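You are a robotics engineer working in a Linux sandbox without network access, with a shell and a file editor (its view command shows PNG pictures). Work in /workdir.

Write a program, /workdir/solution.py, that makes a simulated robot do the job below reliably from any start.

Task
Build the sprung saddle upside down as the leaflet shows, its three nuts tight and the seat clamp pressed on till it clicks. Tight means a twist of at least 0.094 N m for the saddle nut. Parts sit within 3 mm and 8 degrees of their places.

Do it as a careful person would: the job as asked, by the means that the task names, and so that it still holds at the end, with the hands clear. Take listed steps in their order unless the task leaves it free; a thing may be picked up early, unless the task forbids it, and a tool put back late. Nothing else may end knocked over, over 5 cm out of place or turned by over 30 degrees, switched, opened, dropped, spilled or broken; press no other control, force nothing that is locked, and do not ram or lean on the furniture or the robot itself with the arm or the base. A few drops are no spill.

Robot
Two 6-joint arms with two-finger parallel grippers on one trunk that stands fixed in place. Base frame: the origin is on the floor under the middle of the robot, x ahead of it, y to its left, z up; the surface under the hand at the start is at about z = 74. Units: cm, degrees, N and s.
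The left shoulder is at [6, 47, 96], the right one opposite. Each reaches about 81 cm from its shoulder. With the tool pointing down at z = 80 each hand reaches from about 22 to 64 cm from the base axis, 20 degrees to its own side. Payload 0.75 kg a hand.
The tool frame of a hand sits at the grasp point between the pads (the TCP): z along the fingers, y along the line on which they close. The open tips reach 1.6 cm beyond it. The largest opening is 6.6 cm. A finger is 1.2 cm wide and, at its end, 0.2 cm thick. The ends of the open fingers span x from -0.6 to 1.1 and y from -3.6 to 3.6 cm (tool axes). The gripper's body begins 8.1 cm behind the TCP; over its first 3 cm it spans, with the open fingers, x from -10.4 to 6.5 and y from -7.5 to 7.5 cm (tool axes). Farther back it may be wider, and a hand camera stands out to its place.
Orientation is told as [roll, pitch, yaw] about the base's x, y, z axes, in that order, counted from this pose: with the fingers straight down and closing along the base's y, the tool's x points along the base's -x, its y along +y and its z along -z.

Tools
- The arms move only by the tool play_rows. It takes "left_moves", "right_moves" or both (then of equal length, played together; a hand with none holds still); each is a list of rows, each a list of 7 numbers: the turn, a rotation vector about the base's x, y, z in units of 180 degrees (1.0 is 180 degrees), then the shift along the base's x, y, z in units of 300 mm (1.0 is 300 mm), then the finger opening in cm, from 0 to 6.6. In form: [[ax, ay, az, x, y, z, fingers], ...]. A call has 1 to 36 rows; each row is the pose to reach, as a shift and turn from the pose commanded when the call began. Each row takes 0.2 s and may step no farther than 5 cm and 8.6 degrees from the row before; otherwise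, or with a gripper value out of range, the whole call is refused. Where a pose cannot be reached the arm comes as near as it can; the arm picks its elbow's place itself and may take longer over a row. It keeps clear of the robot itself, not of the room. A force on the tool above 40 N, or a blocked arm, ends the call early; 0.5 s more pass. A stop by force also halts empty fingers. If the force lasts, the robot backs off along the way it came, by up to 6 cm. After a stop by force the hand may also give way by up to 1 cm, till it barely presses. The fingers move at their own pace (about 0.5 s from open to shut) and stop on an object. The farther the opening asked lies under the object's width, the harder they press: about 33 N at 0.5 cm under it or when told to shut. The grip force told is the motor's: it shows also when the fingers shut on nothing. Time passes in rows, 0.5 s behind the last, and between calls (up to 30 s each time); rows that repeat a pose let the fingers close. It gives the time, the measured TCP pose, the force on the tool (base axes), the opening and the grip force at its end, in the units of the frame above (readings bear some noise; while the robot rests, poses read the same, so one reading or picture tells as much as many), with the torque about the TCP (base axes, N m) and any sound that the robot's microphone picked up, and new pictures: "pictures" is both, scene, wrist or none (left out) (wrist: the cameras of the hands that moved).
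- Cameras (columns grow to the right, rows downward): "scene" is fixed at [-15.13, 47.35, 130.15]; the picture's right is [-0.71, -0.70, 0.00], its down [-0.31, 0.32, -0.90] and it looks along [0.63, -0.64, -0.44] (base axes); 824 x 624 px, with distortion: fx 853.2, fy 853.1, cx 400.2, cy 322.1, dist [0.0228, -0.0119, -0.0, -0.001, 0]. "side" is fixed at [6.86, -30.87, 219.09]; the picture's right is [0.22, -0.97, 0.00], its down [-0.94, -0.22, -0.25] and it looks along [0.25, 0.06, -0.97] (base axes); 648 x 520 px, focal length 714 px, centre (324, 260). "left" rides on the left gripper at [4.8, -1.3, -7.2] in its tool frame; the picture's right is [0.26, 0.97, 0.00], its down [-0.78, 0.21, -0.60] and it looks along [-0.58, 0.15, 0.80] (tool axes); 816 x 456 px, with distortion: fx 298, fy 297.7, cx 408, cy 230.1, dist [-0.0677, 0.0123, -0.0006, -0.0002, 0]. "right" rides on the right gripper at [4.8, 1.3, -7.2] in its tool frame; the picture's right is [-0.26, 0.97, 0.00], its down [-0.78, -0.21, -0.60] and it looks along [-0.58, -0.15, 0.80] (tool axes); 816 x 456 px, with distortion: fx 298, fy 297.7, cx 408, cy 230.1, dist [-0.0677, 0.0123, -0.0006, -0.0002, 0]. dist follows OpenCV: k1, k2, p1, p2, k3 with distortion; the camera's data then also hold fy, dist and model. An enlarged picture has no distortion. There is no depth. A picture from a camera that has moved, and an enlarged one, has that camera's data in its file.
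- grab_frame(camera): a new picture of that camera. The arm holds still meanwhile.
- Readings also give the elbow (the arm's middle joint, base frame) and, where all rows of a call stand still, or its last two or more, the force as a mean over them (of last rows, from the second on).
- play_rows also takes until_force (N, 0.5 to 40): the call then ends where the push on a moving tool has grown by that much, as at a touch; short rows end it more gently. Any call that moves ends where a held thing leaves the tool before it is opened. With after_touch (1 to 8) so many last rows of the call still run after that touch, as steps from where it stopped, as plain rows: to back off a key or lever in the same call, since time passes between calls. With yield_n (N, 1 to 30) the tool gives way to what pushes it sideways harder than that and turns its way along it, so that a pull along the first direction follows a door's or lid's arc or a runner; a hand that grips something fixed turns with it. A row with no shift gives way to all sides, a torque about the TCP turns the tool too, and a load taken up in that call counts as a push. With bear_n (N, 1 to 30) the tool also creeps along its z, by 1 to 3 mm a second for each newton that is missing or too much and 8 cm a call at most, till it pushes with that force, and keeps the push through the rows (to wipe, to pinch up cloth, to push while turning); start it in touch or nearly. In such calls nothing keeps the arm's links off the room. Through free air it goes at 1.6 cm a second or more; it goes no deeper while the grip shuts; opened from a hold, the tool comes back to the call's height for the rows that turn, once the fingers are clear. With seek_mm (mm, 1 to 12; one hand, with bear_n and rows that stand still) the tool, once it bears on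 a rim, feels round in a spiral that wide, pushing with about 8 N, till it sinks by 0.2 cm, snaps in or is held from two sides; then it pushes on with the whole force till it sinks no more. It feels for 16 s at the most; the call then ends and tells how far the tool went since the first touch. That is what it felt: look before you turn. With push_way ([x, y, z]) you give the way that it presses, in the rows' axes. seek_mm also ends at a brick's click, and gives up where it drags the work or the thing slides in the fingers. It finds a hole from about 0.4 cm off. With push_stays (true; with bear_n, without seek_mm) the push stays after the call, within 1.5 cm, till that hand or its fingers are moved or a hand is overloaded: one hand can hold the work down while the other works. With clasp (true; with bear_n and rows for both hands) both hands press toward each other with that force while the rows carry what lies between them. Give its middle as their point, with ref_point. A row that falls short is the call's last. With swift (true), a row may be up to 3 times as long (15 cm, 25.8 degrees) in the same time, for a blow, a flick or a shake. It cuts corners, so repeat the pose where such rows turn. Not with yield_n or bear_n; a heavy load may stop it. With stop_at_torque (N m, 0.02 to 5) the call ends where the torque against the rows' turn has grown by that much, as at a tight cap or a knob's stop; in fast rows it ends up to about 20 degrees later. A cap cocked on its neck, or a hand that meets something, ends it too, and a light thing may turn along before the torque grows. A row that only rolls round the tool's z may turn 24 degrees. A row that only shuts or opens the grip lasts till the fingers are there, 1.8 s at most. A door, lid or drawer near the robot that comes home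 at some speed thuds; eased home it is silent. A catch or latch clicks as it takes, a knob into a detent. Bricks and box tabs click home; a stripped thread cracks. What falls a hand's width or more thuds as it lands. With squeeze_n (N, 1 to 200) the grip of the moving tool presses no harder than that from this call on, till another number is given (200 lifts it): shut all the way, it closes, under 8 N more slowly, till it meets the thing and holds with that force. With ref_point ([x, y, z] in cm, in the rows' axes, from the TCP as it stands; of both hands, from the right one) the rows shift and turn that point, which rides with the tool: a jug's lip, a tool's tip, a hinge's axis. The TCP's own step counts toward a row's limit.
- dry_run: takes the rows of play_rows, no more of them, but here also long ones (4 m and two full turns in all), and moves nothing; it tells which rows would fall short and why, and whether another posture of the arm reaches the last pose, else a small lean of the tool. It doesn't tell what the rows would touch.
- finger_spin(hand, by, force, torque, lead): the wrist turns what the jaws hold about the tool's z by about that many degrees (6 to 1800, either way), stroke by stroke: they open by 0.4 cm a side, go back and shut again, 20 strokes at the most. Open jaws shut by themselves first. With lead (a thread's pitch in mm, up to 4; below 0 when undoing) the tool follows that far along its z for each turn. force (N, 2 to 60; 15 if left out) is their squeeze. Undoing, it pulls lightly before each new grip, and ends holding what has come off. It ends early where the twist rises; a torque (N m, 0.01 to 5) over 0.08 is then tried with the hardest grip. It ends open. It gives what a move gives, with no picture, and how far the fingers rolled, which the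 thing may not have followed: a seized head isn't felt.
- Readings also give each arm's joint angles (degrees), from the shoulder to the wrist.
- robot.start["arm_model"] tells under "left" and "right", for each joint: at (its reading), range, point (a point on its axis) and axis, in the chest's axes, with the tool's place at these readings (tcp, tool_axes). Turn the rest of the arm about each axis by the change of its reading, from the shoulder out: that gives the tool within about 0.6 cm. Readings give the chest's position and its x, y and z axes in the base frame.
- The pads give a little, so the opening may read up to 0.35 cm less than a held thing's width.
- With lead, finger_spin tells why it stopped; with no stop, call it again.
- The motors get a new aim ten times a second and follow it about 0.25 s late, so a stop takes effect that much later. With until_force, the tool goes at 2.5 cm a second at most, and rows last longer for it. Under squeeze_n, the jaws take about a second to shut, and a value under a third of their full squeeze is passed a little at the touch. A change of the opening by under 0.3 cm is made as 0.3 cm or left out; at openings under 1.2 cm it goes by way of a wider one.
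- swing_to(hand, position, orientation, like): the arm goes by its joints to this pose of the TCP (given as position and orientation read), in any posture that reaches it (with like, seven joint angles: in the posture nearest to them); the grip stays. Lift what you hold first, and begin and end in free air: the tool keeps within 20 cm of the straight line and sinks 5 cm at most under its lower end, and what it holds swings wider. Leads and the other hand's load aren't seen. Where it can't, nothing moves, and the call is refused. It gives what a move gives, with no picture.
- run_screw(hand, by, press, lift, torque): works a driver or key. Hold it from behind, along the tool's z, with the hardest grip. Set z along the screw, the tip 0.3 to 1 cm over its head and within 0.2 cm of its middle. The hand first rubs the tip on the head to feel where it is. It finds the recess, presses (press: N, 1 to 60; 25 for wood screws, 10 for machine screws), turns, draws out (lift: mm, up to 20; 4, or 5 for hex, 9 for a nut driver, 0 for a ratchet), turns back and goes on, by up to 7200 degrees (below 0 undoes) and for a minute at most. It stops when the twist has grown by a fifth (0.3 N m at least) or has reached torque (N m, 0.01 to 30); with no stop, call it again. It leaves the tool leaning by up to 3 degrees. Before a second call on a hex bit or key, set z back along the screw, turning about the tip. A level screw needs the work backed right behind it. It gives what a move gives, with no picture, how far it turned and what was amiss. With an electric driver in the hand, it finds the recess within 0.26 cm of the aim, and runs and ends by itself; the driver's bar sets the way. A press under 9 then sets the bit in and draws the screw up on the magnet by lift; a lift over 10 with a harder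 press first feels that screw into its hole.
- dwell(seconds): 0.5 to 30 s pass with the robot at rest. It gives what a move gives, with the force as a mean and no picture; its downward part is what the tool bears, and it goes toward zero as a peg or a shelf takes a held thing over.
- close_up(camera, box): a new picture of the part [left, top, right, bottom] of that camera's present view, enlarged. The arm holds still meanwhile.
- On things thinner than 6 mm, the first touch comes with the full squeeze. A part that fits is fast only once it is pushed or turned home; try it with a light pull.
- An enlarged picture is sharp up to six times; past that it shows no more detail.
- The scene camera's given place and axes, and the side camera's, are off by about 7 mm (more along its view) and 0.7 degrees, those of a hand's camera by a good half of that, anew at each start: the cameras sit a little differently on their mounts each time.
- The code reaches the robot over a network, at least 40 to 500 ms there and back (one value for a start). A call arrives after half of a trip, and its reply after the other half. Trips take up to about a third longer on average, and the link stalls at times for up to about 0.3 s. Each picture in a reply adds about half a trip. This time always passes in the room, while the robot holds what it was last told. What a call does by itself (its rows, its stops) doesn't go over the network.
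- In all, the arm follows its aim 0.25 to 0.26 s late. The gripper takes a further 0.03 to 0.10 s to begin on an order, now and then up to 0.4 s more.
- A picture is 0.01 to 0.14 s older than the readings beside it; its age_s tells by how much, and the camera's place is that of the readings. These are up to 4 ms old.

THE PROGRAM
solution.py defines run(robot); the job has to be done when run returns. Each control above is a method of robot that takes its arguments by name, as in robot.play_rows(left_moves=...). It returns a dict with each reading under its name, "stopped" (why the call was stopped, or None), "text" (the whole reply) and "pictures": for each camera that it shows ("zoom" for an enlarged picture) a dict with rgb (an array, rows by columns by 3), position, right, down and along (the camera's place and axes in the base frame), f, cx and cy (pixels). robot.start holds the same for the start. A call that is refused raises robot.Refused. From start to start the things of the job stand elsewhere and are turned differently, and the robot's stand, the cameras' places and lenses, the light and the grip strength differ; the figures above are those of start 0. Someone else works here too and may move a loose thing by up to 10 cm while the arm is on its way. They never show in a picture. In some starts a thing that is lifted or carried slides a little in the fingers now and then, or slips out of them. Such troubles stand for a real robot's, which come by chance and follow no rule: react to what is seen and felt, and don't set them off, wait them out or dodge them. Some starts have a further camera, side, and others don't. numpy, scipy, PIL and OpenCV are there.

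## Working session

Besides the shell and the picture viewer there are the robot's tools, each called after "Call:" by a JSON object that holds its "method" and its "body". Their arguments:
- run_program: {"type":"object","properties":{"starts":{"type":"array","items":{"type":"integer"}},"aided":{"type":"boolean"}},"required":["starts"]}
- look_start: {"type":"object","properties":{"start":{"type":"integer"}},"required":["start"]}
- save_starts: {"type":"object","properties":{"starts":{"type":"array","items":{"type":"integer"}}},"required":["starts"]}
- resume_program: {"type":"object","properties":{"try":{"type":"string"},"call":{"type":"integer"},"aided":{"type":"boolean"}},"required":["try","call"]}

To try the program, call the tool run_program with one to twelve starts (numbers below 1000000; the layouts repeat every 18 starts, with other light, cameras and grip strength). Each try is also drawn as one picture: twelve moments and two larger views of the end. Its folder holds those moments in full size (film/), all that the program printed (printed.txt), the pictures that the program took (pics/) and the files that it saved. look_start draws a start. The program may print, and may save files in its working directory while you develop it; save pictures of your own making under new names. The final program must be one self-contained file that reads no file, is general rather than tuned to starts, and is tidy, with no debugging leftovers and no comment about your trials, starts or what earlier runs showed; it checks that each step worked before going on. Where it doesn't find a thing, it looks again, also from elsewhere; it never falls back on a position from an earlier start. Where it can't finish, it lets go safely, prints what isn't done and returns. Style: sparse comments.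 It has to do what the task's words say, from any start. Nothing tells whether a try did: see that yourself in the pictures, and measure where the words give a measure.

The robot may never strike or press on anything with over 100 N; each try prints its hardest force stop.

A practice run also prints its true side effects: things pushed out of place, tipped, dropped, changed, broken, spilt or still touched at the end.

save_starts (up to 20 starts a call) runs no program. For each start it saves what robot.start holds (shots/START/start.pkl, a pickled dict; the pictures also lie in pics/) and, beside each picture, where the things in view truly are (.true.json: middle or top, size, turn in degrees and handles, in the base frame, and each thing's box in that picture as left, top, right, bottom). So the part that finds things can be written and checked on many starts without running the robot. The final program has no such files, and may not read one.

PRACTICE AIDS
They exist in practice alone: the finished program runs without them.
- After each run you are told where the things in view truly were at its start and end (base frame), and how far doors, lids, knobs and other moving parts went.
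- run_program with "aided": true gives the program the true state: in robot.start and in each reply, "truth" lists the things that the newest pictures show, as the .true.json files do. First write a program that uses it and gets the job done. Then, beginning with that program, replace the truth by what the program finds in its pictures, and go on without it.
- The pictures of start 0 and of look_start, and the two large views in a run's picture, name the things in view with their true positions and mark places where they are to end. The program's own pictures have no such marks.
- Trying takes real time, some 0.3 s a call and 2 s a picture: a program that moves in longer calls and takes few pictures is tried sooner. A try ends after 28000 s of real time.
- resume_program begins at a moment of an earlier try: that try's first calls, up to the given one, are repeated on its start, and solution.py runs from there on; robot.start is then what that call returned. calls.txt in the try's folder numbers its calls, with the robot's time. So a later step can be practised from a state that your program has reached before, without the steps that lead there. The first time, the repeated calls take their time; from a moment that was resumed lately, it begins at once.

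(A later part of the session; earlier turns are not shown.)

Call:
{"method": "run_program", "body": {"starts": [1,2,3,4]}}

```text
start 1: the program ran to its end; ended at 65 s after 58 calls; force stops 0; side effects: none; picture: runs/004_start1/film.png
truly, at the start (base frame, cm): spring cushion middle [27.0, 22.2, 74.4], turned -61.0 degrees; coil spring middle [60.2, 12.3, 75.7], turned 89.0 degrees; saddle washer middle [36.0, 12.0, 75.8], turned -90.0 degrees; spring cushion middle [36.6, -0.3, 75.3], turned -68.0 degrees; coil spring middle [46.6, 0.6, 77.4], turned 21.0 degrees; saddle washer middle [36.0, 6.5, 75.8], turned -90.0 degrees; nose spacer middle [37.5, -28.9, 76.4], turned 139.0 degrees; rail frame middle [39.5, -46.4, 75.3], turned 128.0 degrees; saddle nut middle [29.0, 12.0, 76.0], turned -90.0 degrees; saddle nut middle [29.0, 6.5, 76.0], turned -90.0 degrees; saddle nut middle [29.0, 1.0, 76.0], turned -90.0 degrees; seat clamp middle [29.5, -29.5, 76.6], turned -90.0 degrees; saddle top middle [39.1, -16.0, 80.5], turned -90.0 degrees; saddle board middle [39.5, -17.0, 76.4], turned -90.0 degrees; saddle leaflet middle [68.8, -13.9, 87.3], turned -92.0 degrees
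truly, at the end (base frame, cm): spring cushion middle [27.0, 22.2, 74.4], turned -61.0 degrees; coil spring middle [60.2, 12.3, 75.7], turned 89.0 degrees; saddle washer middle [36.0, 12.0, 75.8], turned -90.0 degrees; spring cushion middle [36.6, -0.3, 75.3], turned -68.0 degrees; coil spring middle [46.6, 0.6, 77.4], turned 21.0 degrees; saddle washer middle [36.0, 6.5, 75.8], turned -90.0 degrees; nose spacer middle [37.5, -28.9, 76.4], turned 139.0 degrees; rail frame middle [39.5, -46.4, 75.3], turned 128.0 degrees; saddle nut middle [29.0, 12.0, 76.0], turned -90.0 degrees; saddle nut middle [29.0, 6.5, 76.0], turned -90.0 degrees; saddle nut middle [29.0, 1.0, 76.0], turned -90.0 degrees; seat clamp middle [29.5, -29.5, 76.6], turned -90.0 degrees; saddle top middle [39.1, -16.0, 80.5], turned -90.0 degrees; saddle board middle [39.5, -17.0, 76.4], turned -90.0 degrees; saddle leaflet middle [68.8, -13.9, 87.3], turned -92.0 degrees
81 -18.1   94.84] err [-0.19 -0.1  -2.06] [-1.4  2.   0.1] q [36.0, 30.5, 0.0, 67.3, 0.1, 84.8, 35.8] F [2.6, 2.1, -1.2] o 6.6 0.0 None
right t 42.9 p [ 45.81 -18.1   94.86] err [-0.19 -0.1  -1.94] [-1.4  2.   0.1] q [36.0, 30.4, 0.0, 67.3, 0.1, 84.8, 35.8] F [4.3, 3.4, -0.4] o 6.6 0.0 None
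right t 43.7 p [ 45.83 -18.09  94.87] err [-0.17 -0.09 -1.83] [-1.4  1.9  0.1] q [36.0, 30.4, 0.0, 67.3, 0.1, 84.7, 35.8] F [5.7, 3.5, 1.0] o 6.6 0.1 None
right t 44.5 p [ 45.86 -18.07  94.87] err [-0.14 -0.07 -1.73] [-1.3  1.8  0.1] q [36.0, 30.4, 0.0, 67.3, 0.1, 84.6, 35.8] F [4.8, 4.9, 1.1] o 6.6 0.1 None
right t 45.3 p [ 45.88 -18.04  94.74] err [-0.12 -0.04 -1.66] [-1.2  1.7  0.1] q [36.0, 30.4, 0.0, 67.6, 0.1, 84.2, 35.8] F [5.9, 4.4, 1.3] o 6.6 0.0 None
right t 46.0 p [ 45.86 -18.06  94.49] err [-0.14 -0.06 -1.71] [-1.2  1.7  0.1] q [36.0, 30.4, 0.0, 68.0, 0.1, 83.7, 35.8] F [5.6, 4.4, 1.2] o 6.6 0.0 None
right t 46.9 p [ 45.86 -18.06  94.45] err [-0.14 -0.06 -1.65] [-1.2  1.7  0.1] q [35.9, 30.4, 0.0, 68.1, 0.1, 83.6, 35.8] F [5.4, 4.1, 1.9] o 6.6 0.1 None
right t 47.6 p [ 45.9  -18.06  94.42] err [-0.1  -0.06 -1.58] [-1.1  1.6  0.1] q [35.9, 30.4, 0.0, 68.2, 0.1, 83.4, 35.8] F [4.5, 4.2, 1.8] o 6.6 0.1 None
dither
right t 48.6 p [ 42.28 -17.95  96.91] err [ 0.28  0.05 -2.09] [-1.3  1.7  0.2] q [38.7, 23.8, 0.0, 74.3, 0.0, 84.1, 38.4] F [6.1, 4.5, 0.5] o 6.6 0.1 None
right t 51.8 p [ 41.96 -18.08  97.09] err [-0.04 -0.08 -1.91] [-1.5  1.9  0.2] q [38.8, 23.2, 0.0, 74.8, 0.0, 84.5, 38.5] F [2.6, 2.0, -1.9] o 6.6 0.1 None
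right t 52.8 p [ 45.5  -18.17  95.45] err [-0.5  -0.17 -0.55] [-0.7  1.   0.1] q [36.1, 28.6, 0.0, 69.1, 0.1, 83.5, 35.9] F [-5.4, -4.0, -0.6] o 6.6 0.0 None
right t 56.0 p [ 45.85 -18.06  94.89] err [-0.15 -0.06 -1.11] [-0.8  1.1  0.1] q [36.0, 29.7, 0.0, 68.4, 0.1, 83.2, 35.8] F [-2.5, -1.6, 0.3] o 6.6 0.1 None
right t 57.2 p [ 49.72 -21.94  91.76] err [-0.28  0.06 -0.24] [-0.2  0.5  0.1] q [29.8, 32.8, 0.0, 69.3, 0.1, 78.5, 29.6] F [0.8, 0.8, 2.3] o 6.6 0.0 None
right t 60.4 p [ 49.73 -22.13  90.71] err [-0.27 -0.13 -1.29] [-0.7  1.4  0.2] q [29.6, 33.8, 0.0, 69.5, 0.1, 78.2, 29.4] F [-0.9, -0.4, -0.6] o 6.6 0.1 None
right t 61.6 p [ 45.86 -18.35  93.17] err [-0.14 -0.35 -2.83] [-1.8  2.6  0.2] q [35.7, 31.3, 0.0, 69.1, 0.1, 82.8, 35.4] F [0.6, -0.7, -3.1] o 6.6 0.1 None
right t 64.8 p [ 45.93 -18.19  93.92] err [-0.07 -0.19 -2.08] [-1.4  2.   0.1] q [35.8, 30.9, 0.0, 68.3, 0.1, 83.3, 35.6] F [3.7, 1.6, -0.5] o 6.6 0.1 None
54.529929876327515

start 2: the program ran to its end; ended at 68 s after 58 calls; force stops 0; side effects: none; picture: runs/004_start2/film.png
truly, at the start (base frame, cm): spring cushion middle [47.8, 25.6, 74.4], turned -10.0 degrees; coil spring middle [49.3, 19.4, 77.4], turned 103.0 degrees; saddle washer middle [41.0, 17.0, 75.8], turned -90.0 degrees; spring cushion middle [48.6, 6.9, 75.3], turned 32.0 degrees; coil spring middle [55.7, 8.7, 77.4], turned -90.0 degrees; saddle washer middle [41.0, 11.5, 75.8], turned -90.0 degrees; nose spacer middle [30.7, 7.3, 76.4], turned 20.0 degrees; rail frame middle [49.3, -40.6, 74.9], turned 10.0 degrees; saddle nut middle [34.0, 17.0, 76.0], turned -90.0 degrees; saddle nut middle [34.0, 11.5, 76.0], turned -90.0 degrees; saddle nut middle [34.0, 6.0, 76.0], turned -90.0 degrees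; seat clamp middle [30.6, -29.1, 76.4], turned -51.0 degrees; saddle top middle [44.1, -11.0, 80.5], turned -90.0 degrees; saddle board middle [44.5, -12.0, 76.4], turned -90.0 degrees; saddle leaflet middle [73.8, -12.4, 87.3], turned -96.0 degrees
truly, at the end (base frame, cm): spring cushion middle [47.8, 25.6, 74.4], turned -10.0 degrees; coil spring middle [49.3, 19.4, 77.4], turned 103.0 degrees; saddle washer middle [41.0, 17.0, 75.8], turned -90.0 degrees; spring cushion middle [48.6, 6.9, 75.3], turned 32.0 degrees; coil spring middle [55.7, 8.7, 77.4], turned -90.0 degrees; saddle washer middle [41.0, 11.5, 75.8], turned -90.0 degrees; nose spacer middle [30.7, 7.3, 76.4], turned 20.0 degrees; rail frame middle [49.3, -40.6, 74.9], turned 10.0 degrees; saddle nut middle [34.0, 17.0, 76.0], turned -90.0 degrees; saddle nut middle [34.0, 11.5, 76.0], turned -90.0 degrees; saddle nut middle [34.0, 6.0, 76.0], turned -90.0 degrees; seat clamp middle [30.6, -29.1, 76.4], turned -51.0 degrees; saddle top middle [44.1, -11.0, 80.5], turned -90.0 degrees; saddle board middle [44.5, -12.0, 76.4], turned -90.0 degrees; saddle leaflet middle [73.8, -12.4, 87.3], turned -96.0 degrees
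8] err [-0.23 -0.05 -2.22] [-1.5  2.1 -0.1] q [36.0, 30.6, 0.0, 67.4, 0.1, 84.7, 36.0] F [2.6, 0.7, -0.9] o 6.61 0.1 None
right t 45.4 p [ 45.78 -18.05  94.7 ] err [-0.22 -0.05 -2.1 ] [-1.5  2.1 -0.1] q [36.0, 30.6, 0.0, 67.4, 0.1, 84.7, 36.0] F [3.5, 2.3, -1.1] o 6.61 0.0 None
right t 46.3 p [ 45.8  -18.04  94.72] err [-0.2  -0.04 -1.98] [-1.4  2.  -0.1] q [36.0, 30.5, 0.0, 67.4, 0.1, 84.6, 36.0] F [3.7, 2.8, 0.0] o 6.61 0.1 None
right t 47.2 p [ 45.85 -18.05  94.72] err [-0.15 -0.05 -1.88] [-1.4  1.9 -0.1] q [36.0, 30.5, 0.0, 67.4, 0.1, 84.5, 36.0] F [3.8, 2.4, 0.9] o 6.61 0.0 None
right t 48.0 p [ 45.88 -18.04  94.6 ] err [-0.12 -0.04 -1.8 ] [-1.2  1.8 -0.1] q [36.0, 30.5, 0.0, 67.7, 0.1, 84.0, 36.0] F [7.3, 4.8, 1.8] o 6.61 0.1 None
right t 48.9 p [ 45.88 -18.    94.54] err [-0.12  0.   -1.66] [-1.2  1.7 -0.1] q [36.0, 30.5, 0.0, 67.8, 0.1, 83.7, 36.0] F [5.6, 4.8, 1.6] o 6.61 0.0 None
right t 49.8 p [ 45.87 -18.03  94.33] err [-0.13 -0.03 -1.77] [-1.1  1.6 -0.1] q [36.0, 30.5, 0.0, 68.2, 0.1, 83.3, 36.0] F [6.6, 5.0, 2.2] o 6.61 0.0 None
right t 50.6 p [ 45.88 -18.03  94.33] err [-0.12 -0.03 -1.67] [-1.1  1.6 -0.1] q [36.0, 30.4, 0.0, 68.3, 0.1, 83.2, 36.0] F [5.0, 3.2, 0.5] o 6.61 0.0 None
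dither
right t 51.7 p [ 42.36 -17.98  96.91] err [ 0.36  0.02 -2.09] [-1.2  1.5  0. ] q [38.6, 23.6, 0.0, 74.4, 0.1, 83.9, 38.5] F [6.9, 4.5, 0.2] o 6.61 0.1 None
right t 55.0 p [ 42.   -18.18  97.13] err [ 0.   -0.18 -1.87] [-1.3  1.7  0. ] q [38.7, 22.9, 0.0, 75.1, 0.1, 84.2, 38.6] F [1.5, 1.1, -1.1] o 6.61 0.2 None
right t 56.0 p [ 45.47 -18.06  95.51] err [-0.53 -0.06 -0.49] [-0.7  1.   0. ] q [36.2, 28.7, 0.0, 68.9, 0.1, 83.6, 36.2] F [-6.8, -5.4, -1.2] o 6.61 0.0 None
right t 59.3 p [ 45.78 -18.02  94.76] err [-0.22 -0.02 -1.24] [-0.8  1.2  0. ] q [36.0, 29.7, 0.0, 68.7, 0.1, 83.1, 36.0] F [0.7, 0.8, -0.1] o 6.61 0.1 None
right t 60.6 p [ 49.74 -21.9   91.86] err [-0.26  0.1  -0.14] [-0.1  0.4 -0.1] q [29.8, 32.7, 0.0, 69.2, 0.1, 78.6, 29.8] F [0.4, 0.3, 2.1] o 6.61 0.0 None
right t 63.9 p [ 49.78 -22.03  91.04] err [-0.22 -0.03 -0.96] [-0.5  1.   0. ] q [29.7, 33.6, 0.0, 69.3, 0.1, 78.3, 29.6] F [-1.2, -0.9, -0.3] o 6.61 0.1 None
right t 65.1 p [ 45.95 -18.17  93.27] err [-0.05 -0.17 -2.73] [-1.7  2.5  0. ] q [35.8, 31.6, 0.0, 68.4, 0.1, 83.1, 35.7] F [-1.4, 0.7, -3.4] o 6.61 0.1 None
right t 68.4 p [ 45.9  -18.11  93.88] err [-0.1  -0.11 -2.12] [-1.4  2.   0. ] q [35.9, 30.9, 0.0, 68.4, 0.1, 83.1, 35.8] F [5.1, 3.6, -0.7] o 6.61 0.0 None
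56.765666246414185

start 3: the program ran to its end; ended at 65 s after 58 calls; force stops 0; side effects: none; picture: runs/004_start3/film.png
truly, at the start (base frame, cm): spring cushion middle [39.7, 32.3, 74.4], turned 131.0 degrees; coil spring middle [55.3, 33.3, 76.5], turned -68.0 degrees; saddle washer middle [41.0, 22.0, 75.8], turned -90.0 degrees; spring cushion middle [50.4, 11.5, 75.3], turned 103.0 degrees; coil spring middle [56.1, 8.9, 77.4], turned 86.0 degrees; saddle washer middle [41.0, 16.5, 75.8], turned -90.0 degrees; nose spacer middle [27.5, 19.1, 75.0], turned -90.0 degrees; rail frame middle [41.2, -35.9, 75.4], turned -118.0 degrees; saddle nut middle [34.0, 22.0, 76.0], turned -90.0 degrees; saddle nut middle [34.0, 16.5, 76.0], turned -90.0 degrees; saddle nut middle [34.0, 11.0, 76.0], turned -90.0 degrees; seat clamp middle [32.1, -20.6, 76.3], turned 29.0 degrees; saddle top middle [44.1, -6.0, 80.5], turned -90.0 degrees; saddle board middle [44.5, -7.0, 76.4], turned -90.0 degrees; saddle leaflet middle [74.3, 0.4, 87.3], turned -98.0 degrees
truly, at the end (base frame, cm): spring cushion middle [39.7, 32.3, 74.4], turned 131.0 degrees; coil spring middle [55.3, 33.3, 76.5], turned -68.0 degrees; saddle washer middle [41.0, 22.0, 75.8], turned -90.0 degrees; spring cushion middle [50.4, 11.5, 75.3], turned 103.0 degrees; coil spring middle [56.1, 8.9, 77.4], turned 86.0 degrees; saddle washer middle [41.0, 16.5, 75.8], turned -90.0 degrees; nose spacer middle [27.5, 19.1, 75.0], turned -90.0 degrees; rail frame middle [41.2, -35.9, 75.4], turned -118.0 degrees; saddle nut middle [34.0, 22.0, 76.0], turned -90.0 degrees; saddle nut middle [34.0, 16.5, 76.0], turned -90.0 degrees; saddle nut middle [34.0, 11.0, 76.0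], turned -90.0 degrees; seat clamp middle [32.1, -20.6, 76.3], turned 29.0 degrees; saddle top middle [44.1, -6.0, 80.5], turned -90.0 degrees; saddle board middle [44.5, -7.0, 76.4], turned -90.0 degrees; saddle leaflet middle [74.3, 0.4, 87.3], turned -98.0 degrees
68] err [-0.21 -0.1  -2.22] [-1.6  2.1 -0.2] q [36.0, 30.7, 0.0, 67.3, 0.0, 84.8, 36.1] F [0.4, 0.9, -1.5] o 6.61 0.0 None
right t 43.1 p [ 45.81 -18.07  94.68] err [-0.19 -0.07 -2.12] [-1.6  2.1 -0.2] q [36.0, 30.6, 0.0, 67.3, 0.0, 84.8, 36.1] F [3.0, 2.0, -0.3] o 6.61 0.1 None
right t 44.0 p [ 45.88 -18.03  94.71] err [-0.12 -0.03 -1.99] [-1.4  1.9 -0.2] q [36.0, 30.6, 0.0, 67.3, 0.0, 84.5, 36.1] F [5.7, 3.6, 1.3] o 6.61 0.0 None
right t 44.8 p [ 45.88 -18.02  94.71] err [-0.12 -0.02 -1.89] [-1.4  1.9 -0.2] q [36.0, 30.6, 0.0, 67.3, 0.0, 84.5, 36.1] F [5.0, 3.8, 1.2] o 6.61 0.1 None
right t 45.6 p [ 45.95 -17.97  94.64] err [-0.05  0.03 -1.76] [-1.3  1.7 -0.1] q [36.0, 30.6, 0.0, 67.4, 0.0, 84.1, 36.1] F [5.6, 5.6, 1.7] o 6.61 0.1 None
right t 46.4 p [ 45.95 -18.01  94.54] err [-0.05 -0.01 -1.66] [-1.2  1.6 -0.2] q [36.0, 30.6, 0.0, 67.7, 0.0, 83.8, 36.1] F [6.0, 4.4, 1.8] o 6.61 0.1 None
right t 47.2 p [ 45.9  -18.04  94.41] err [-0.1  -0.04 -1.69] [-1.3  1.7 -0.2] q [36.0, 30.5, 0.0, 68.0, 0.0, 83.6, 36.1] F [7.2, 4.8, 1.6] o 6.61 0.1 None
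right t 48.0 p [ 45.92 -18.03  94.4 ] err [-0.08 -0.03 -1.6 ] [-1.2  1.6 -0.2] q [36.0, 30.5, 0.0, 68.0, 0.0, 83.5, 36.1] F [5.6, 4.8, 1.9] o 6.61 0.1 None
dither
right t 49.1 p [ 42.4  -17.92  96.95] err [ 0.4   0.08 -2.05] [-1.3  1.5  0. ] q [38.7, 23.8, 0.0, 74.1, 0.0, 84.1, 38.6] F [6.2, 5.4, 1.1] o 6.61 0.1 None
right t 52.3 p [ 41.97 -18.06  97.1 ] err [-0.03 -0.06 -1.9 ] [-1.6  1.9  0. ] q [38.8, 23.2, 0.0, 74.8, 0.0, 84.5, 38.8] F [4.2, 2.8, -0.6] o 6.61 0.1 None
right t 53.3 p [ 45.47 -18.09  95.5 ] err [-0.53 -0.09 -0.5 ] [-0.8  1.  -0.1] q [36.2, 28.7, 0.0, 68.9, 0.0, 83.7, 36.3] F [-7.4, -5.1, -2.0] o 6.61 0.1 None
right t 56.5 p [ 45.92 -18.09  94.92] err [-0.08 -0.09 -1.08] [-0.8  1.1 -0.1] q [35.9, 29.7, 0.0, 68.3, 0.0, 83.3, 36.0] F [-0.1, -0.1, -1.5] o 6.61 0.0 None
right t 57.7 p [ 49.86 -21.95  91.97] err [-0.14  0.05 -0.03] [-0.2  0.4 -0.2] q [29.7, 32.9, 0.0, 68.7, 0.0, 78.9, 29.9] F [-0.5, -0.1, 2.4] o 6.61 0.0 None
right t 61.0 p [ 49.74 -22.09  90.75] err [-0.26 -0.09 -1.25] [-0.8  1.3 -0.2] q [29.7, 33.9, 0.0, 69.4, 0.0, 78.3, 29.8] F [0.5, 0.6, 0.3] o 6.61 0.0 None
right t 62.2 p [ 45.81 -18.35  93.24] err [-0.19 -0.35 -2.76] [-1.8  2.5  0. ] q [35.7, 31.2, 0.0, 69.2, 0.0, 82.7, 35.7] F [1.0, 0.6, -3.5] o 6.61 0.0 None
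right t 65.4 p [ 45.85 -18.18  94.  ] err [-0.15 -0.18 -2.  ] [-1.4  1.9  0. ] q [35.9, 30.6, 0.0, 68.7, 0.0, 83.1, 35.8] F [1.0, 0.0, -1.6] o 6.61 0.0 None
53.64148235321045

start 4: the program ran to its end; ended at 73 s after 58 calls; force stops 0; side effects: none; picture: runs/004_start4/film.png
truly, at the start (base frame, cm): spring cushion middle [52.5, 14.2, 75.3], turned 118.0 degrees; coil spring middle [32.0, 23.9, 76.5], turned -108.0 degrees; saddle washer middle [36.0, 12.0, 75.8], turned -90.0 degrees; spring cushion middle [40.4, -1.8, 75.3], turned -21.0 degrees; coil spring middle [50.7, 5.2, 77.4], turned 113.0 degrees; saddle washer middle [36.0, 6.5, 75.8], turned -90.0 degrees; nose spacer middle [22.6, 6.4, 75.0], turned 93.0 degrees; rail frame middle [39.4, -49.5, 75.3], turned -93.0 degrees; saddle nut middle [29.0, 12.0, 76.0], turned -90.0 degrees; saddle nut middle [29.0, 6.5, 76.0], turned -90.0 degrees; saddle nut middle [29.0, 1.0, 76.0], turned -90.0 degrees; seat clamp middle [29.8, -34.9, 76.3], turned -144.0 degrees; saddle top middle [39.1, -16.0, 80.5], turned -90.0 degrees; saddle board middle [39.5, -17.0, 76.4], turned -90.0 degrees; saddle leaflet middle [69.2, -11.3, 87.3], turned -95.0 degrees
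truly, at the end (base frame, cm): spring cushion middle [52.5, 14.2, 75.3], turned 118.0 degrees; coil spring middle [32.0, 23.9, 76.5], turned -108.0 degrees; saddle washer middle [36.0, 12.0, 75.8], turned -90.0 degrees; spring cushion middle [40.4, -1.8, 75.3], turned -21.0 degrees; coil spring middle [50.7, 5.2, 77.4], turned 113.0 degrees; saddle washer middle [36.0, 6.5, 75.8], turned -90.0 degrees; nose spacer middle [22.6, 6.4, 75.0], turned 93.0 degrees; rail frame middle [39.4, -49.5, 75.3], turned -93.0 degrees; saddle nut middle [29.0, 12.0, 76.0], turned -90.0 degrees; saddle nut middle [29.0, 6.5, 76.0], turned -90.0 degrees; saddle nut middle [29.0, 1.0, 76.0], turned -90.0 degrees; seat clamp middle [29.8, -34.9, 76.3], turned -144.0 degrees; saddle top middle [39.1, -16.0, 80.5], turned -90.0 degrees; saddle board middle [39.5, -17.0, 76.4], turned -90.0 degrees; saddle leaflet middle [69.2, -11.3, 87.3], turned -95.0 degrees
5.77 -18.09  94.66] err [-0.23 -0.09 -2.24] [-1.5  2.3  0. ] q [35.9, 30.6, 0.0, 67.4, 0.2, 84.8, 35.8] F [-0.6, -0.1, -2.7] o 6.6 0.1 None
right t 48.7 p [ 45.78 -18.09  94.69] err [-0.22 -0.09 -2.11] [-1.4  2.3  0. ] q [35.9, 30.6, 0.0, 67.3, 0.2, 84.8, 35.8] F [3.3, 2.7, -0.6] o 6.6 0.1 None
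right t 49.7 p [ 45.8  -18.08  94.71] err [-0.2  -0.08 -1.99] [-1.4  2.2  0. ] q [35.9, 30.6, 0.0, 67.3, 0.2, 84.7, 35.8] F [3.4, 3.4, -0.7] o 6.6 0.1 None
right t 50.6 p [ 45.81 -18.08  94.74] err [-0.19 -0.08 -1.86] [-1.3  2.1  0. ] q [35.9, 30.6, 0.0, 67.3, 0.2, 84.6, 35.8] F [3.6, 3.2, 0.0] o 6.6 0.1 None
right t 51.5 p [ 45.89 -18.01  94.74] err [-0.11 -0.01 -1.66] [-1.2  1.9  0. ] q [35.9, 30.5, 0.0, 67.3, 0.2, 84.4, 35.8] F [4.7, 2.7, 0.5] o 6.6 0.0 None
right t 52.5 p [ 45.98 -17.97  94.68] err [-0.02  0.03 -1.52] [-1.   1.7  0. ] q [35.9, 30.5, 0.0, 67.4, 0.2, 84.0, 35.8] F [6.5, 3.6, 1.0] o 6.6 0.1 None
right t 53.4 p [ 45.95 -18.    94.56] err [-0.05  0.   -1.54] [-1.   1.7  0. ] q [35.9, 30.5, 0.0, 67.7, 0.2, 83.8, 35.8] F [7.2, 5.1, 0.8] o 6.6 0.1 None
right t 54.4 p [ 45.94 -18.02  94.44] err [-0.06 -0.02 -1.56] [-1.   1.7  0. ] q [35.9, 30.5, 0.0, 68.0, 0.2, 83.5, 35.8] F [7.5, 4.5, 1.8] o 6.6 0.1 None
dither
right t 55.5 p [ 42.35 -17.91  97.08] err [ 0.35  0.09 -1.92] [-1.1  1.7  0. ] q [38.6, 23.7, 0.0, 74.0, 0.2, 84.3, 38.5] F [6.3, 3.7, 0.9] o 6.6 0.1 None
right t 58.8 p [ 42.01 -18.12  97.27] err [ 0.01 -0.12 -1.73] [-1.3  1.9  0. ] q [38.6, 23.1, 0.0, 74.7, 0.2, 84.6, 38.6] F [3.2, 1.7, -0.5] o 6.6 0.2 None
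right t 60.0 p [ 45.56 -18.18  95.27] err [-0.44 -0.18 -0.73] [-0.7  1.3  0. ] q [36.0, 28.9, 0.0, 69.0, 0.2, 83.6, 35.9] F [-8.0, -4.1, -2.5] o 6.6 0.1 None
right t 63.3 p [ 45.83 -18.06  94.57] err [-0.17 -0.06 -1.43] [-0.9  1.5  0. ] q [35.9, 30.1, 0.0, 68.4, 0.2, 83.3, 35.8] F [1.7, 1.9, 0.6] o 6.6 0.1 None
right t 64.7 p [ 49.72 -21.94  91.68] err [-0.28  0.06 -0.32] [-0.2  0.7  0. ] q [29.7, 33.0, 0.0, 69.1, 0.2, 78.7, 29.6] F [-0.5, 0.4, 1.3] o 6.6 0.1 None
right t 68.0 p [ 49.71 -22.03  90.74] err [-0.29 -0.03 -1.26] [-0.6  1.5  0. ] q [29.6, 34.0, 0.0, 69.2, 0.2, 78.5, 29.5] F [1.8, 2.1, -0.4] o 6.6 0.1 None
right t 69.3 p [ 45.8  -18.25  93.37] err [-0.2  -0.25 -2.63] [-1.7  2.6  0. ] q [35.7, 31.2, 0.0, 68.9, 0.2, 83.0, 35.6] F [-1.0, -1.1, -3.9] o 6.6 0.1 None
right t 72.7 p [ 45.9  -18.18  94.07] err [-0.1  -0.18 -1.93] [-1.2  2.   0. ] q [35.8, 30.7, 0.0, 68.4, 0.2, 83.3, 35.7] F [4.1, 3.1, 0.0] o 6.6 0.1 None
57.9497332572937
```

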